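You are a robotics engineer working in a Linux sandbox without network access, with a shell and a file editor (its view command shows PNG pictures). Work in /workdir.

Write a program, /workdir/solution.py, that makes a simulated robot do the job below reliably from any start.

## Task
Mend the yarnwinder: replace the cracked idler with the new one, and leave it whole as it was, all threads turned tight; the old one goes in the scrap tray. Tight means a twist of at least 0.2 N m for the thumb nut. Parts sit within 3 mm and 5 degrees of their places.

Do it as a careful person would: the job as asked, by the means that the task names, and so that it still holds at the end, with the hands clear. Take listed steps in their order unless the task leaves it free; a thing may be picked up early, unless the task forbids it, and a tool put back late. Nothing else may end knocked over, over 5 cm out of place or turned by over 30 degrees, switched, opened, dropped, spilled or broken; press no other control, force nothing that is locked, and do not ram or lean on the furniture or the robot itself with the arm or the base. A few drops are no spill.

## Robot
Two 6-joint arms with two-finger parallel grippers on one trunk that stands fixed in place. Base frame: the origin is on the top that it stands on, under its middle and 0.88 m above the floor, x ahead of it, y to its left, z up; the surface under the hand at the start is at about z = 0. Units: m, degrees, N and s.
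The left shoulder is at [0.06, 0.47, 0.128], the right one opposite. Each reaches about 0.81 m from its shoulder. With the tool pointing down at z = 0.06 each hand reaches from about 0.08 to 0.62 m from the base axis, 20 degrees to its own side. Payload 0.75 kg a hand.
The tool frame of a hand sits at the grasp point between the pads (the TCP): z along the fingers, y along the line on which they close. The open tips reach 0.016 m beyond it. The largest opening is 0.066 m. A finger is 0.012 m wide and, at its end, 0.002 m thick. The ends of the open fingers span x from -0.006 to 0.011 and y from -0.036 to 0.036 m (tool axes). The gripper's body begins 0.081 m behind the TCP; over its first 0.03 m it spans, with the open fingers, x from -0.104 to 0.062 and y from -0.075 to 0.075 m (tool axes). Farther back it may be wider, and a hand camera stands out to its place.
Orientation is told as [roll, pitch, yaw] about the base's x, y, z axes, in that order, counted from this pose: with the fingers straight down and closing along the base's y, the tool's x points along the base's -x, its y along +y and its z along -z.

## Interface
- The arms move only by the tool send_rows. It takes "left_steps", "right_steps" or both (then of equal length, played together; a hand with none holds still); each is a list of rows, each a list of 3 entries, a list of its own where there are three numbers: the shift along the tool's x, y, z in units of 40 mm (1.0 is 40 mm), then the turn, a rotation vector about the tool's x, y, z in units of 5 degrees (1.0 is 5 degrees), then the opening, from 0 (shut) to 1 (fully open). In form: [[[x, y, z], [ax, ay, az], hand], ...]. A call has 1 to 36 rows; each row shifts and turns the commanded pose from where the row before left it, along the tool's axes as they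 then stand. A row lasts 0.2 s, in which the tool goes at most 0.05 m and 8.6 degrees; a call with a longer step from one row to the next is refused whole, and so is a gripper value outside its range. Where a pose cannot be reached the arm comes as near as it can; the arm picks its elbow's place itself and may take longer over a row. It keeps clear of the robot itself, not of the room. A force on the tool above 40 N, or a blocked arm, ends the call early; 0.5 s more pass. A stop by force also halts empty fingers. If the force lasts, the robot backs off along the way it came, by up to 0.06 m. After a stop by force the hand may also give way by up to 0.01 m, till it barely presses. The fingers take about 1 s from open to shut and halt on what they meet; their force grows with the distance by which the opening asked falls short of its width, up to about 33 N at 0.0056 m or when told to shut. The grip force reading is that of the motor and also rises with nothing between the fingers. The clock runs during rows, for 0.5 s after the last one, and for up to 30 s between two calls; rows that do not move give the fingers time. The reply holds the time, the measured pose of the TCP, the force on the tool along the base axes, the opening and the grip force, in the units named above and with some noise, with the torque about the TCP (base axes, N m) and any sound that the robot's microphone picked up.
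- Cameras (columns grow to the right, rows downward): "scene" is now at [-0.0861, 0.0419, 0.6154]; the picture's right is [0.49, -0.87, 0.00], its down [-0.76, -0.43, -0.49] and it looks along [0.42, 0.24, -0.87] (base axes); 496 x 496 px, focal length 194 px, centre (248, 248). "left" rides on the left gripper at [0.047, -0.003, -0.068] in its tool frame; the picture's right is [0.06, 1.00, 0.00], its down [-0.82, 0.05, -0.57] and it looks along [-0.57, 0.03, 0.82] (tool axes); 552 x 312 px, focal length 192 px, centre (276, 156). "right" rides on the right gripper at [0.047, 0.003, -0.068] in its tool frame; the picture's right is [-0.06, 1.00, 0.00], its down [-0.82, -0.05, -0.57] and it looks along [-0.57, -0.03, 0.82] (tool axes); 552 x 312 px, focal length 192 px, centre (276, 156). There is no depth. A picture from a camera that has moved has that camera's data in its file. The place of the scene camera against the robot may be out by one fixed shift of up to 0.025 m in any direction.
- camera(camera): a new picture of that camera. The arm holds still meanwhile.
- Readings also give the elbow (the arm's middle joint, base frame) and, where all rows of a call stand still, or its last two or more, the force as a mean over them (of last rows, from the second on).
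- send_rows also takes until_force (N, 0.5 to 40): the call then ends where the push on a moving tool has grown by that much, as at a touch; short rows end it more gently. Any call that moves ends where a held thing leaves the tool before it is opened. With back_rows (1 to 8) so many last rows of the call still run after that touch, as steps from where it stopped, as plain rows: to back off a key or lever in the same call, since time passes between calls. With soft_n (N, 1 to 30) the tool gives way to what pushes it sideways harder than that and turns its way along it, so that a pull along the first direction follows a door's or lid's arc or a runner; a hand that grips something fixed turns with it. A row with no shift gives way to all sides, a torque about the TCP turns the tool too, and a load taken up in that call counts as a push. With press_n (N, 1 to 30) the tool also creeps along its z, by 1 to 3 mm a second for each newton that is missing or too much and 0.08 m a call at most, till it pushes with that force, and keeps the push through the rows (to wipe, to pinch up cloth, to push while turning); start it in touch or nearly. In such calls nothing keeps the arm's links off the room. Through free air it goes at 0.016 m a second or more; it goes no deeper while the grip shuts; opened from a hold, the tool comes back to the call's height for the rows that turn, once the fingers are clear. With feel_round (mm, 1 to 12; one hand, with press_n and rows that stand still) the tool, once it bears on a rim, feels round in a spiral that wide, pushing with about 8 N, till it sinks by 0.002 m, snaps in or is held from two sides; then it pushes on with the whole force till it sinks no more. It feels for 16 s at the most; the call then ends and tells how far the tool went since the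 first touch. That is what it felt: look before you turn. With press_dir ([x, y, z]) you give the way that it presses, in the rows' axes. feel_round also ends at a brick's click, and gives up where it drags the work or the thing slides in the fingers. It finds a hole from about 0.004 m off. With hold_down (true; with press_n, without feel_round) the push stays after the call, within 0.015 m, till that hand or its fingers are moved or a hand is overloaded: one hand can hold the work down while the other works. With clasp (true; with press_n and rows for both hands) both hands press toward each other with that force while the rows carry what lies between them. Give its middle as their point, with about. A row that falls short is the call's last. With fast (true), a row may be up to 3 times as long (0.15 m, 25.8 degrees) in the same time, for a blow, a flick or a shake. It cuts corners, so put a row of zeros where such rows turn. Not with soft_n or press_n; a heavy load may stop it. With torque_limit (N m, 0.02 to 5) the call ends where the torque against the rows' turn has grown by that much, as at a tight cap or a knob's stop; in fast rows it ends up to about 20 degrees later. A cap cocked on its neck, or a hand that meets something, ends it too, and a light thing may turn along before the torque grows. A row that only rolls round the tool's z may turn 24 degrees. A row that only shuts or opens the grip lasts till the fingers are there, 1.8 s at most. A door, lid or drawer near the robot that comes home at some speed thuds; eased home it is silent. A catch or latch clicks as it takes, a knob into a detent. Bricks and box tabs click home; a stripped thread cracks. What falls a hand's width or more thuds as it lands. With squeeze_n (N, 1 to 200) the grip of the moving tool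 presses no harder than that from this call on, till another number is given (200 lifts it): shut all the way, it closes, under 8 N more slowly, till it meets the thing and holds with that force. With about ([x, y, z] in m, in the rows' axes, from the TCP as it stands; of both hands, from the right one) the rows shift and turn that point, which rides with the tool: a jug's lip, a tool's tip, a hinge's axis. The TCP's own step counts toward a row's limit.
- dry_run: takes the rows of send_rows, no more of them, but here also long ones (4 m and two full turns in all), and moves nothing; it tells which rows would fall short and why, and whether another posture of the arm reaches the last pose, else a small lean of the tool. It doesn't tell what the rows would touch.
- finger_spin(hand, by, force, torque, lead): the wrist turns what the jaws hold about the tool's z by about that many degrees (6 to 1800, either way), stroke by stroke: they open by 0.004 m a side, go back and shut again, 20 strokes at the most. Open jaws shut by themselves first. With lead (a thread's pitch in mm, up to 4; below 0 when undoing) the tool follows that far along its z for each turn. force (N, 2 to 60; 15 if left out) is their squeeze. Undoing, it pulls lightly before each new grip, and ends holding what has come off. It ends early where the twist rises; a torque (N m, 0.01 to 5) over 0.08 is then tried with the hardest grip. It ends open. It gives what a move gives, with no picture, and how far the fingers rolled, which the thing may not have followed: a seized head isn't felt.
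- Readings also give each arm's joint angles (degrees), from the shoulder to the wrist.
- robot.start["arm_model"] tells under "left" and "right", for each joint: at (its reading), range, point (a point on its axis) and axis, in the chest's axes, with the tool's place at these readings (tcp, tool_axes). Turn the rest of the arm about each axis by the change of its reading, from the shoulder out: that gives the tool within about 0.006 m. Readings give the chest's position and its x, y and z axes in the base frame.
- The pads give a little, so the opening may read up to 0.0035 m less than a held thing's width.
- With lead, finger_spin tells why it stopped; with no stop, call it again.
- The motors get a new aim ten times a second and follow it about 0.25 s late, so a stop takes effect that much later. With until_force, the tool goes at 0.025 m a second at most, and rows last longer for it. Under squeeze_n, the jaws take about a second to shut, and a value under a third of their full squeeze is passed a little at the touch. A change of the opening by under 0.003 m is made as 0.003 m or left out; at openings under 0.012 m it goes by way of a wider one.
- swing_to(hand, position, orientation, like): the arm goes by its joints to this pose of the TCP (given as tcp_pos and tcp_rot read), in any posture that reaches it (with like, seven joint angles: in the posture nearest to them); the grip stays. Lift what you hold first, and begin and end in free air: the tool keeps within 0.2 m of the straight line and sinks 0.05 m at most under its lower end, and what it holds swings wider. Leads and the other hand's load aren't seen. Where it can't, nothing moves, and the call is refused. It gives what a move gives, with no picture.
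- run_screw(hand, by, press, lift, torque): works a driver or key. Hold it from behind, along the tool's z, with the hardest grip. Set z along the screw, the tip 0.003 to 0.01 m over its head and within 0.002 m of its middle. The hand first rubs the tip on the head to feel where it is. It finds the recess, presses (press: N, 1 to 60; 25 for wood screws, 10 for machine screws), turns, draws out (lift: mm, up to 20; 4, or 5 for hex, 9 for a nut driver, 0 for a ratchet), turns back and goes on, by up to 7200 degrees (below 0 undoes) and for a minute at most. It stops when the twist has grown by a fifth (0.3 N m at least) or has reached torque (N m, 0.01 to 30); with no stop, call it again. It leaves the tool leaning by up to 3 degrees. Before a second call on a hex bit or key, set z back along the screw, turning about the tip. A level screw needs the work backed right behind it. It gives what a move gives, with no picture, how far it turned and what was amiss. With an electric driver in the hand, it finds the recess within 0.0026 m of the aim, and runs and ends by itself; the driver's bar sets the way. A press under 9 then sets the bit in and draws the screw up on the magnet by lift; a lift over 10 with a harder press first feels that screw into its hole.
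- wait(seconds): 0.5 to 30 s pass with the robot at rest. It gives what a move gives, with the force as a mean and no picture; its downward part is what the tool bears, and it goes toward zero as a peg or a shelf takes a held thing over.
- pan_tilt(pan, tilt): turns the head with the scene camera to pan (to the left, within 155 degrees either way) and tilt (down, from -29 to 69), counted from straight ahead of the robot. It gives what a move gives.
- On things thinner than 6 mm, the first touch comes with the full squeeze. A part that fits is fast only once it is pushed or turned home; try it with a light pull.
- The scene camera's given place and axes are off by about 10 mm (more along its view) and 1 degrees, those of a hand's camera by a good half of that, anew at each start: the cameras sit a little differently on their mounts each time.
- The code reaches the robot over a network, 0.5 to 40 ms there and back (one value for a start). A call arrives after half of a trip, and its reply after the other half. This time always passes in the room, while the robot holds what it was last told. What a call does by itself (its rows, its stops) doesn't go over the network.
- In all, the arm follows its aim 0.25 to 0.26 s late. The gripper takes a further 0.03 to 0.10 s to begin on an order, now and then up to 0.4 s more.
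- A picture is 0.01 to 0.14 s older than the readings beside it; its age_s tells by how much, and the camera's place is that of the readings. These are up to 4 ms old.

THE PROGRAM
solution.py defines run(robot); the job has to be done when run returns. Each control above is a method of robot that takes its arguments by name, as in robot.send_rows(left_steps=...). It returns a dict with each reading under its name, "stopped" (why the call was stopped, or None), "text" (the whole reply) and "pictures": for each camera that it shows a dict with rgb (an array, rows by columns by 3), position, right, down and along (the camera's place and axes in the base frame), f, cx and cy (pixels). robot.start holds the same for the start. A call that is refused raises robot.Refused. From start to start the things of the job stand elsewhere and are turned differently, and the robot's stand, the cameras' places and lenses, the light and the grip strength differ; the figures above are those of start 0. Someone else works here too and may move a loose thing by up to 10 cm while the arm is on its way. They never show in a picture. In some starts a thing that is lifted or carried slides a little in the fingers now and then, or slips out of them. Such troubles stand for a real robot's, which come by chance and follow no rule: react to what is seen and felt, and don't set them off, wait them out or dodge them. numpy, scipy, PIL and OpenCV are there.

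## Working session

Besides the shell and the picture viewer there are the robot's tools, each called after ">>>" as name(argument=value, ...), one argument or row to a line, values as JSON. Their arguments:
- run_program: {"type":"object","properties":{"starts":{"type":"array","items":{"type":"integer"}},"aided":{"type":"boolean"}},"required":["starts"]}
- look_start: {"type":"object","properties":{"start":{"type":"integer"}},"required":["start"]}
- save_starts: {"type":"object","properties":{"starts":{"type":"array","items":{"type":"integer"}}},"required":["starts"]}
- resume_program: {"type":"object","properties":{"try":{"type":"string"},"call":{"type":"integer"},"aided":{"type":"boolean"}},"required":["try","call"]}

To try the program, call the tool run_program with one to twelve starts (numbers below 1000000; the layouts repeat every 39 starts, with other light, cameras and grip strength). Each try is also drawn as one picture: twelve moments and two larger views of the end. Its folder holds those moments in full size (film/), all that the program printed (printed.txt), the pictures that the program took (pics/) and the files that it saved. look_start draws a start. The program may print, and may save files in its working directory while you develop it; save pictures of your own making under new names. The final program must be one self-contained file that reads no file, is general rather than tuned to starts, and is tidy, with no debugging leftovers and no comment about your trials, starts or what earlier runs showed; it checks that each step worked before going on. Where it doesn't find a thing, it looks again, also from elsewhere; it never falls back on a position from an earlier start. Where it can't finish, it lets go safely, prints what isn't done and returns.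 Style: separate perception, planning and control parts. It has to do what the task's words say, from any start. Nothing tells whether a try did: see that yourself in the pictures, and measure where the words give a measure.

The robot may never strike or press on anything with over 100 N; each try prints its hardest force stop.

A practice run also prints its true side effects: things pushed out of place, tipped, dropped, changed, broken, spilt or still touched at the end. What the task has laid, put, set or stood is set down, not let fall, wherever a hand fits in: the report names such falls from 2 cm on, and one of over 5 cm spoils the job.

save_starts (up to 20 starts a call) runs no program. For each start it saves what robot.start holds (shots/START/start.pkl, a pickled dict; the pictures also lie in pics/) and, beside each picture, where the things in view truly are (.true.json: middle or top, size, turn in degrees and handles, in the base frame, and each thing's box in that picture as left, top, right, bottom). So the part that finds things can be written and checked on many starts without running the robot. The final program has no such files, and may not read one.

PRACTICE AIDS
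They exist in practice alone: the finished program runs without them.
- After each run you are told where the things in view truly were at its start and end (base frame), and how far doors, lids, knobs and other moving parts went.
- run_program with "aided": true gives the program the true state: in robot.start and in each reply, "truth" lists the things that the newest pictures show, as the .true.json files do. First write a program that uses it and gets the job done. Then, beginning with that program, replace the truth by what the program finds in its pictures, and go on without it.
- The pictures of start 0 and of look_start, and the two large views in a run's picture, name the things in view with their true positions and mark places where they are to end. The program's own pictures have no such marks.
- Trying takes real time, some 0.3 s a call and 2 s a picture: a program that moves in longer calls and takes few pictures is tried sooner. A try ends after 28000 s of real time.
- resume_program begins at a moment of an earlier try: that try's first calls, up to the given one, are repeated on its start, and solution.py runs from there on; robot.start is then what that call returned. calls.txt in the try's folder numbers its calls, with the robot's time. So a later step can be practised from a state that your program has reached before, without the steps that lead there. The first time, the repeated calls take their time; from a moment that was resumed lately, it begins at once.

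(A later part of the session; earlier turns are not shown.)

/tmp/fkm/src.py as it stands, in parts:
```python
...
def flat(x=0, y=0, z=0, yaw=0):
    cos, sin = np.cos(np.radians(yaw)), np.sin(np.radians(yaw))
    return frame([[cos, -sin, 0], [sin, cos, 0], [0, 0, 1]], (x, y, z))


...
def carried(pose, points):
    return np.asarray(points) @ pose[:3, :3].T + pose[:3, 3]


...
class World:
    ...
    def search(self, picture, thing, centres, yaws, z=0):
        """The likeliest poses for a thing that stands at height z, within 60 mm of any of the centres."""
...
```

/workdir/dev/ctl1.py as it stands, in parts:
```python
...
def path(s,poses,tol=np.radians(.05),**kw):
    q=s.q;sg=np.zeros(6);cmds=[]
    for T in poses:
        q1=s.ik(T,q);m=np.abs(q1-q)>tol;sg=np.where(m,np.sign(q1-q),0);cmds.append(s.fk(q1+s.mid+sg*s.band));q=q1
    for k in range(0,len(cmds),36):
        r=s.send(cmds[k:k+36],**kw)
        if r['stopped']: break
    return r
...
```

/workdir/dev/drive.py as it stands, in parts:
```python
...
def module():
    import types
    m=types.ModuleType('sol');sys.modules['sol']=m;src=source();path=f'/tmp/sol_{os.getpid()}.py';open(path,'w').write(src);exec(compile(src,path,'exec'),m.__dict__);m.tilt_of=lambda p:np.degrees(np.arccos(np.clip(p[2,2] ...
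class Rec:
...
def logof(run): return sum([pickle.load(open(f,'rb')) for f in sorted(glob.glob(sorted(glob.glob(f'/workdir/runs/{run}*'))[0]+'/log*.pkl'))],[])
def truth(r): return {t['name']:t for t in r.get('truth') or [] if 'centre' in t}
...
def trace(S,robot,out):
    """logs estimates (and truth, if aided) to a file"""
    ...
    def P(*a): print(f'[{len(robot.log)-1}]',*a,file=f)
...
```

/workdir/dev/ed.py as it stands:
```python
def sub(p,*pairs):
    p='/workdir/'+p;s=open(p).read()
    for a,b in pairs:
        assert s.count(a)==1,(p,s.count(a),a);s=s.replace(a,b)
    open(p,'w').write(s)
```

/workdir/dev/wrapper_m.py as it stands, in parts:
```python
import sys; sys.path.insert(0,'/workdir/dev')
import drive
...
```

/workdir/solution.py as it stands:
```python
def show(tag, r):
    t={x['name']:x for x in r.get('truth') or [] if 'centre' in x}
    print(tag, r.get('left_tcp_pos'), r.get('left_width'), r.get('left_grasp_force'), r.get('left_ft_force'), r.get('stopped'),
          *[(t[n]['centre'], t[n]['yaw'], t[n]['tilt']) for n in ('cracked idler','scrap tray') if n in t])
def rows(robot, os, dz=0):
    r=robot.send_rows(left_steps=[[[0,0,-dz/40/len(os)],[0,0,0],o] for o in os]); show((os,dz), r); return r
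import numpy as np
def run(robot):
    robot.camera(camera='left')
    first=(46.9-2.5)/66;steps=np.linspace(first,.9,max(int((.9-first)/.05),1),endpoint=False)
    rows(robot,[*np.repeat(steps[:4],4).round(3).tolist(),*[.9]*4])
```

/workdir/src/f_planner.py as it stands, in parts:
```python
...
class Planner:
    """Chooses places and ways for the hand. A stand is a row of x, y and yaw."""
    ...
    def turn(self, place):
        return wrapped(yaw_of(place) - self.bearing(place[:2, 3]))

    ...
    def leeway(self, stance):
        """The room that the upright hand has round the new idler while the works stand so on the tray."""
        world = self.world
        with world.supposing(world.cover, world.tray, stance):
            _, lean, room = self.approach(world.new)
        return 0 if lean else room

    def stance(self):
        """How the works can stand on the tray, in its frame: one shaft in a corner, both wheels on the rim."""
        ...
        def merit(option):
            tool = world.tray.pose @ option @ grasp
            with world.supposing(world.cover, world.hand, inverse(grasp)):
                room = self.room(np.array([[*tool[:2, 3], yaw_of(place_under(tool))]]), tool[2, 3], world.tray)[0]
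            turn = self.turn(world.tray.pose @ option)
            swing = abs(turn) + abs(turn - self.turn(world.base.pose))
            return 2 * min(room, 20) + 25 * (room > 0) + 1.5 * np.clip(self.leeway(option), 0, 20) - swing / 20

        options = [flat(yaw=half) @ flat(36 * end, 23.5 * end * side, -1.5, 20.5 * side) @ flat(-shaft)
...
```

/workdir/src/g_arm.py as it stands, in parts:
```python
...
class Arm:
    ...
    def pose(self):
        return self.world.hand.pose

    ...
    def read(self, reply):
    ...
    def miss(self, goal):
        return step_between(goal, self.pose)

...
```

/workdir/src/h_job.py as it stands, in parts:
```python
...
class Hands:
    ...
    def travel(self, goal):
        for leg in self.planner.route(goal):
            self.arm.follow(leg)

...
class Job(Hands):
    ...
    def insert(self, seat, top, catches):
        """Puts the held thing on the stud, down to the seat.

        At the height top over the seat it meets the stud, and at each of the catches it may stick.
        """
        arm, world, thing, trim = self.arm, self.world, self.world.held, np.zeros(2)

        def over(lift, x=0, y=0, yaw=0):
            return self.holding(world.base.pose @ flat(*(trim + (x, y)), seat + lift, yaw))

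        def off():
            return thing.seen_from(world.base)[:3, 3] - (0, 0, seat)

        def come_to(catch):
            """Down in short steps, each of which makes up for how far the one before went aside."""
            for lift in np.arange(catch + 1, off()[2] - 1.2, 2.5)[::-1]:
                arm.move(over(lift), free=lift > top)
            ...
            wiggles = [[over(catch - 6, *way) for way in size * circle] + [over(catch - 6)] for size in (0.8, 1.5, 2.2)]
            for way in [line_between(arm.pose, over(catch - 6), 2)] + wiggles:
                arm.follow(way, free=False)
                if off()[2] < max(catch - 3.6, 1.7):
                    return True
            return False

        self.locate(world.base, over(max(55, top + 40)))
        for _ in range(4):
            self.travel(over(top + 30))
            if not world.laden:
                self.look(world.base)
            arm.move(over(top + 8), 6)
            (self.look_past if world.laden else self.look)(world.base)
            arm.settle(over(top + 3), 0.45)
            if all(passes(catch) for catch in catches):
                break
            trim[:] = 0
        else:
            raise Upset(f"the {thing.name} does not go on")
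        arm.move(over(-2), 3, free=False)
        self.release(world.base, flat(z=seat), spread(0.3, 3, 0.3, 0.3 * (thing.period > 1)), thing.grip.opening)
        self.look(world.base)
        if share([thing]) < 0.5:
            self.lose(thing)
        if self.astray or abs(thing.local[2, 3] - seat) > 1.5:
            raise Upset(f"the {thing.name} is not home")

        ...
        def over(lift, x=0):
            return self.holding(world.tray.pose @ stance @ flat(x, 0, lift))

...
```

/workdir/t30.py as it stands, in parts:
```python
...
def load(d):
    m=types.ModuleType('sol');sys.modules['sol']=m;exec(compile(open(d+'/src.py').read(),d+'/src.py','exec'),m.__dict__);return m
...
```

View /workdir/v/a.png

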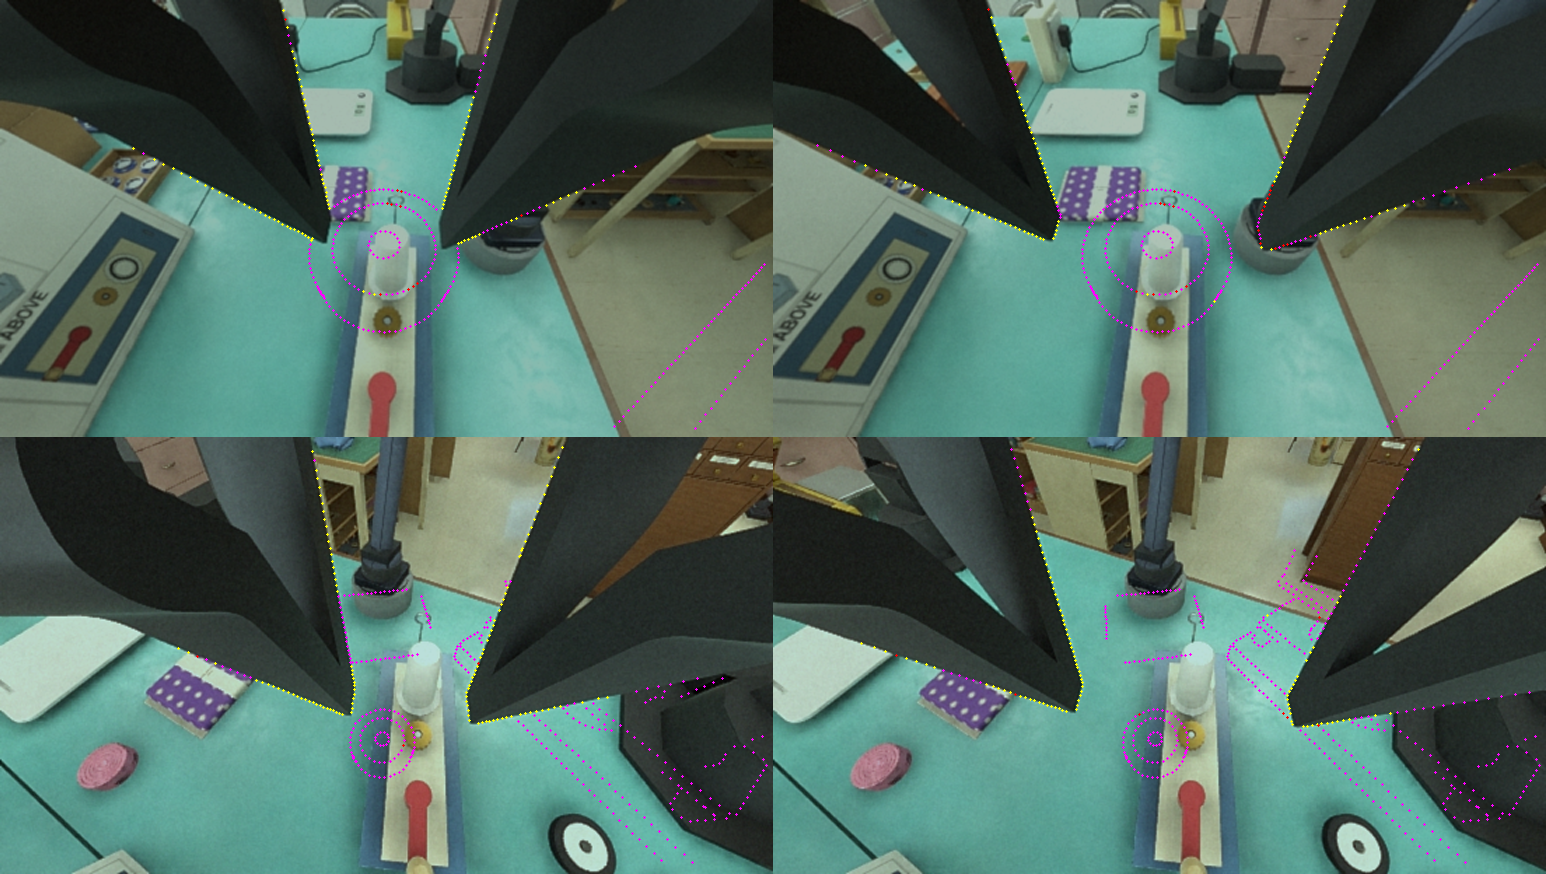

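```bash
cd /workdir && python3 - <<'EOF'
import sys; sys.path.insert(0,'dev')
from drive import *
L=logof('050_start64')
for k in (228,237,240,241,242,243,244,245,255,256,257,258,259,260,272,273,274,275,276,*range(286,297)):
    r=L[k][2];t=truth(r)
    print(k,L[k][0][:4],len(L[k][1].get('left_steps',[])),r.get('left_width'),r.get('left_ft_force'),*[((1000*np.array(t[n]['centre'])).round().tolist(),t[n]['yaw'],t[n]['tilt']) for n in ('yarnwinder base','new idler') if n in t])
EOF
sed -n '/STEP fit_new/,/STEP refit_works/p' runs/050_start64/trace.txt | cut -c1-150 | grep -av "route\|settle" | tail -22
```

```text
228 came 0 None None ([153.0, 120.0, 59.0], -94.0, 0) ([286.0, 153.0, 19.0], -116.0, 0)
237 send 1 0.0476 [1.1, -2.3, 6.3] ([153.0, 120.0, 59.0], -94.0, 0) ([154.0, 129.0, 74.0], -172.0, 1)
240 send 1 0.0476 [-3.4, 19.4, -0.8] ([153.0, 120.0, 59.0], -94.0, 0) ([154.0, 129.0, 62.0], -172.0, 1)
241 send 4 0.0478 [2.5, -1.6, 22.9] ([153.0, 120.0, 59.0], -94.0, 0) ([154.0, 129.0, 61.0], -172.0, 1)
242 send 13 0.0476 [1.7, -8.5, 7.7] ([153.0, 120.0, 59.0], -94.0, 0) ([154.0, 129.0, 61.0], -171.0, 1)
243 send 13 0.0476 [2.6, -8.1, 9.0] ([153.0, 120.0, 59.0], -94.0, 0) ([154.0, 130.0, 61.0], -171.0, 1)
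244 send 13 0.0476 [1.9, -8.8, 8.5] ([153.0, 120.0, 59.0], -94.0, 0) ([154.0, 130.0, 61.0], -172.0, 1)
245 send 4 0.0476 [-0.9, 3.7, -8.9] ([153.0, 120.0, 59.0], -94.0, 0) ([155.0, 128.0, 105.0], -172.0, 1)
255 send 1 0.0476 [1.6, -9.4, 7.3] ([153.0, 120.0, 59.0], -94.0, 0) ([154.0, 129.0, 62.0], -171.0, 1)
256 send 4 0.0476 [-0.1, -1.8, 23.3] ([153.0, 120.0, 59.0], -94.0, 0) ([154.0, 129.0, 61.0], -171.0, 1)
257 send 13 0.0476 [2.1, -10.8, 7.0] ([153.0, 120.0, 59.0], -94.0, 0) ([154.0, 130.0, 61.0], -171.0, 1)
258 send 13 0.0476 [0.4, -9.2, 8.3] ([153.0, 120.0, 59.0], -94.0, 0) ([154.0, 130.0, 61.0], -172.0, 1)
259 send 13 0.0512 [1.4, -9.3, 6.9] ([153.0, 120.0, 59.0], -94.0, 0) ([154.0, 130.0, 60.0], -171.0, 1)
260 send 4 0.0512 [-0.4, 1.3, -9.5] ([153.0, 120.0, 59.0], -94.0, 0) ([154.0, 129.0, 104.0], -171.0, 1)
272 send 1 0.0512 [-3.8, 11.7, 1.1] ([153.0, 120.0, 59.0], -94.0, 0) ([154.0, 129.0, 61.0], -171.0, 1)
273 send 4 0.0512 [1.0, -1.4, 25.9] ([153.0, 120.0, 59.0], -94.0, 0) ([154.0, 129.0, 61.0], -171.0, 0)
274 send 13 0.0512 [2.2, -9.7, 7.8] ([153.0, 120.0, 59.0], -94.0, 0) ([154.0, 129.0, 61.0], -171.0, 1)
275 send 13 0.0512 [1.6, -7.9, 8.1] ([153.0, 120.0, 59.0], -94.0, 0) ([154.0, 129.0, 61.0], -171.0, 1)
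276 send 13 0.0512 [1.5, -9.5, 6.3] ([153.0, 120.0, 59.0], -94.0, 0) ([154.0, 130.0, 60.0], -172.0, 1)
286 send 1 0.0512 [1.8, -3.2, 6.2] ([153.0, 120.0, 59.0], -94.0, 0) ([154.0, 129.0, 73.0], -171.0, 1)
287 send 4 0.0512 [1.3, -4.6, 7.3] ([153.0, 120.0, 59.0], -94.0, 0) ([153.0, 130.0, 66.0], -171.0, 1)
288 send 1 0.0512 [0.2, -2.9, 6.3] ([153.0, 120.0, 59.0], -94.0, 0) ([153.0, 129.0, 64.0], -171.0, 1)
289 send 1 0.0512 [0.3, -3.8, 10.9] ([153.0, 120.0, 59.0], -94.0, 0) ([154.0, 129.0, 61.0], -171.0, 1)
290 send 4 0.0512 [-0.8, -0.6, 25.0] ([153.0, 120.0, 59.0], -94.0, 0) ([154.0, 130.0, 61.0], -171.0, 1)
291 send 13 0.0512 [2.7, -7.9, 8.3] ([153.0, 120.0, 59.0], -94.0, 0) ([154.0, 130.0, 61.0], -171.0, 1)
292 send 13 0.0512 [1.4, -7.3, 9.9] ([153.0, 120.0, 59.0], -94.0, 0) ([154.0, 130.0, 61.0], -171.0, 0)
293 send 13 0.0512 [2.7, -12.6, -0.4] ([153.0, 120.0, 59.0], -94.0, 0) ([154.0, 130.0, 54.0], -171.0, 1)
294 send 8 0.0512 [-0.6, -0.3, 22.9] ([153.0, 120.0, 59.0], -94.0, 0) ([154.0, 130.0, 35.0], -171.0, 1)
295 send 1 0.0512 [-0.2, 2.1, -2.7] ([153.0, 120.0, 59.0], -94.0, 0) ([154.0, 130.0, 35.0], -171.0, 1)
296 send 4 0.066 [-0.9, 8.5, -3.1] ([153.0, 120.0, 59.0], -94.0, 0) ([154.0, 130.0, 35.0], -171.0, 0)
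[263]   look base OK bas152/163 han145/146 ag [0.76] d [-0.   0.3  0.1  0. ] tcp [ 2.8 -0.4 91.6 -0.1  0.3]
[270]   push miss [ 0.  -0.3  0.6] held z 59.8
[271]   push miss [ 0.4 -0.5  0.6] held z 56.9
[272]   push miss [-0.3 -0.4  0.1] held z 54.9
[273]   push miss [-0.3 -0.3 -6.7] held z 54.7
[274]   push miss [-0.3 -0.5 -6.6] held z 54.6
[275]   push miss [-0.2 -0.3 -6.5] held z 54.5
[276]   push miss [ 0.2 -0.7 -5.8] held z 53.8
[278]   load new idler new168/200 [ -2.7  -0.2 -18.4   0.2   0.5] w 51.2
[278]   look base OK bas85/89 han145/146 ag [0.77] d [ 0.5 -0.4  0.2 -0. ] tcp [  2.7   0.2 115.8  -0.4   0.8]
[280]   load new idler new162/199 [ -2.7  -0.1 -18.4   0.2   0.5] w 51.2
[280]   look base OK bas146/154 han145/146 ag [0.77] d [-0.2  0.4 -0.4  0. ] tcp [ 2.5 -0.9 92.3 -0.3  0.6]
[287]   push miss [ 0.3 -0.9  0.9] held z 59.6
[288]   push miss [-0.4 -0.7  0.3] held z 57.2
[289]   push miss [-0.3 -0.8  0.4] held z 54.6
[290]   push miss [ 0.  -0.7 -6.4] held z 54.4
[291]   push miss [ 0.4 -1.  -6.1] held z 54.0
[292]   push miss [ 0.5 -1.  -6. ] held z 54.0
[293]   push miss [ 0.4 -1.1  0.4] held z 47.6
[294]   push miss [ 0.7 -1.  -3.7] held z 28.7
[297]   look base OK bas219/288 new187/209 han142/147 ag [0.69] d [ 0.1 -0.  -0.   0.1] tcp [ 2.  -0.7 47.3 -0.2  0.3]
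[297] STEP refit_works clock None real 2344 yarbas[153,120,59]y-94t0 newidl[154,130,35]y-171t0 whecov[328,350,50]y-32t1 thunut[284,66,7]y-169t0 wincra
```

```bash
cd /workdir && cat > t37.py <<'EOF'
import sys,re,glob;sys.path.insert(0,'dev')
from drive import *
# true offset of the held part over the stud, less what the program thought it was
out={}
for d in sorted(glob.glob('runs/050*')+glob.glob('runs/049*')+glob.glob('runs/048*')+glob.glob('runs/045*')):
    T=open(d+'/trace.txt').read();L=logof(d[5:])
    for step,nxt,name in (('fit_new_idler','refit_works','new idler'),('refit_works','set_crank','wheel cover'),('refit_nut','scrap_old','thumb nut')):
        m=re.search(f'STEP {step}(.*?)\\[(\\d+)\\] STEP {nxt}',T,re.S)
        if not m or 'PRINT Beg' in m.group(1): continue
        s=re.findall(r'\[(\d+)\]   settle \[(.*?)\][^\n]*\n\[\d+\]   push',m.group(1))
        s=[x for x in s if truth(L[int(x[0])][2]).get(name,{'centre':[0,0,0]})['centre'][2]>.066]
        if not s: continue
        k=int(s[-1][0]);miss=np.array(s[-1][1].split(),float);a=truth(L[k][2]);b=truth(L[int(m.group(2))][2])
        if name not in b: continue
        y=np.radians(a['yarnwinder base']['yaw']);R=np.array([[np.cos(y),np.sin(y)],[-np.sin(y),np.cos(y)]])
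        e=R@(1000*(np.array(a[name]['centre'])-a['yarnwinder base']['centre']-np.array(b[name]['centre'])+b['yarnwinder base']['centre']))[:2]-miss[:2]*[-1,1]
        out.setdefault(name,[]).append(e)
for n,e in out.items(): print(n,len(e),'mean',np.mean(e,0).round(2),'median',np.median(e,0).round(2),'sd',np.std(e,0).round(2))
EOF
python3 t37.py
```

```text
new idler 37 mean [0.48 0.11] median [0.63 0.1 ] sd [0.76 0.45]
wheel cover 35 mean [-0.09  0.11] median [-0.1   0.02] sd [0.62 0.38]
thumb nut 35 mean [0.11 0.08] median [0.2  0.19] sd [0.64 0.62]
```

```bash
cd /workdir && cat > /tmp/e4.py <<'EOF'
import sys;sys.path.insert(0,'/workdir/dev')
from ed import sub
sub('src/h_job.py',
('''        At the height top over the seat it meets the stud, and at each of the catches it may stick.
        """
        arm, world, thing, trim = self.arm, self.world, self.world.held, np.zeros(2)
''','''        At the height top over the seat it meets the stud, and at each of the catches it may stick.
        Each further attempt aims a little to another side.
        """
        arm, world, thing = self.arm, self.world, self.world.held
        aside, trim = np.zeros(2), np.zeros(2)
'''),
('flat(*(trim + (x, y)), seat + lift, yaw))','flat(*(aside + trim + (x, y)), seat + lift, yaw))'),
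('[:3, 3] - (0, 0, seat)','[:3, 3] - (*aside, seat)'),
('''        for _ in range(4):
            self.travel(over(top + 30))
''','''        for side in ((0, 0), (-1, 0), (1, 0), (0, -1), (0, 1)):
            aside[:], trim[:] = side, 0
            self.travel(over(top + 30))
'''),
('''                break
            trim[:] = 0
        else:''','''                break
        else:'''))
sub('src/f_planner.py',
('''            return 2 * min(room, 20) + 25 * (room > 0) + 1.5 * np.clip(self.leeway(option), 0, 20) - swing / 20
''','''            crank_droops = abs(carried(option, (DRIVE_X, 0, 0))[0]) > 50
            return (2 * min(room, 20) + 25 * (room > 0) + 1.5 * np.clip(self.leeway(option), 0, 20)
                    - swing / 20 - 5 * crank_droops)
'''))
EOF
python3 /tmp/e4.py && cat > t35.py <<'EOF'
import sys,re,glob;sys.path.insert(0,'dev')
from drive import *
S=module();seen=set()
for run in sys.argv[1:]:
  for d in sorted(glob.glob(f'runs/{run}*')):
    ck=sorted(glob.glob(d+'/ck_make_new*.pkl') or glob.glob(d+'/ck_remove_nut*.pkl'));lay=int(d.split('start')[1])%39
    if not ck or lay in seen: continue
    try: c=pickle.load(open(ck[0],'rb'));w=c['world'];P=S.Planner(w,c['table']);o=P.stance()
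    except Exception as e: continue
    seen.add(lay);print(f"{lay}:{'M' if abs(S.carried(o,(S.DRIVE_X,0,0))[0])>50 else 'o'}{P.turn(w.tray.pose@o):.0f}/{P.leeway(o)}",end='  ')
EOF
python3 t35.py 050 049 048 045 044; echo; (OMP_NUM_THREADS=1 python3 t7.py 111 & OMP_NUM_THREADS=1 python3 t7.py 103; wait); awk 'length>120{print FILENAME": "FNR}' src/*.py
```

```text
33:M10/0  4:o-43/40  12:M70/15  13:M31/10  23:M62/10  1:o-36/30  2:o8/25  28:o1/20  32:o-60/40  34:o-20/30  25:o-12/10  31:o-47/15  0:o-33/40  3:o-40/40  26:o-64/35  27:o-35/40  29:o-25/40  30:o92/20  35:M-27/40  24:o-36/30  19:o-34/40  5:o-50/35  6:o-42/30  7:o-44/40  8:o64/20  9:o-72/30  10:o72/35  11:o-35/40  20:o-29/35  
[472] The nut is tight at a reading of 0.48 N m.
[501] The yarnwinder is mended.
111 nut:base55 cover:base0 old idler:tray4 new idler:base27 tight 0.36 crank 0.0 503 82 61
[461] The nut is tight at a reading of 0.47 N m.
[490] The yarnwinder is mended.
103 nut:base55 cover:base0 old idler:tray4 new idler:base27 tight 0.35 crank 0.0 492 81 61
```

```bash
cd /workdir && rm -rf dev/src_v6 && cp -r src dev/src_v6 && cat src/*.py > solution.py && cp solution.py dev/solution_v6.py && python3 -m pyflakes solution.py; python3 -c "import ast;ast.parse(open('solution.py').read());print('ok')"; grep -n "open(\|pickle\|truth" solution.py | head; wc -l solution.py
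```

```text
ok
1174:    def ease_open(self, opening):
1298:        self.arm.ease_open(opening)
1642 solution.py
python3.13: No module named pyflakes
```

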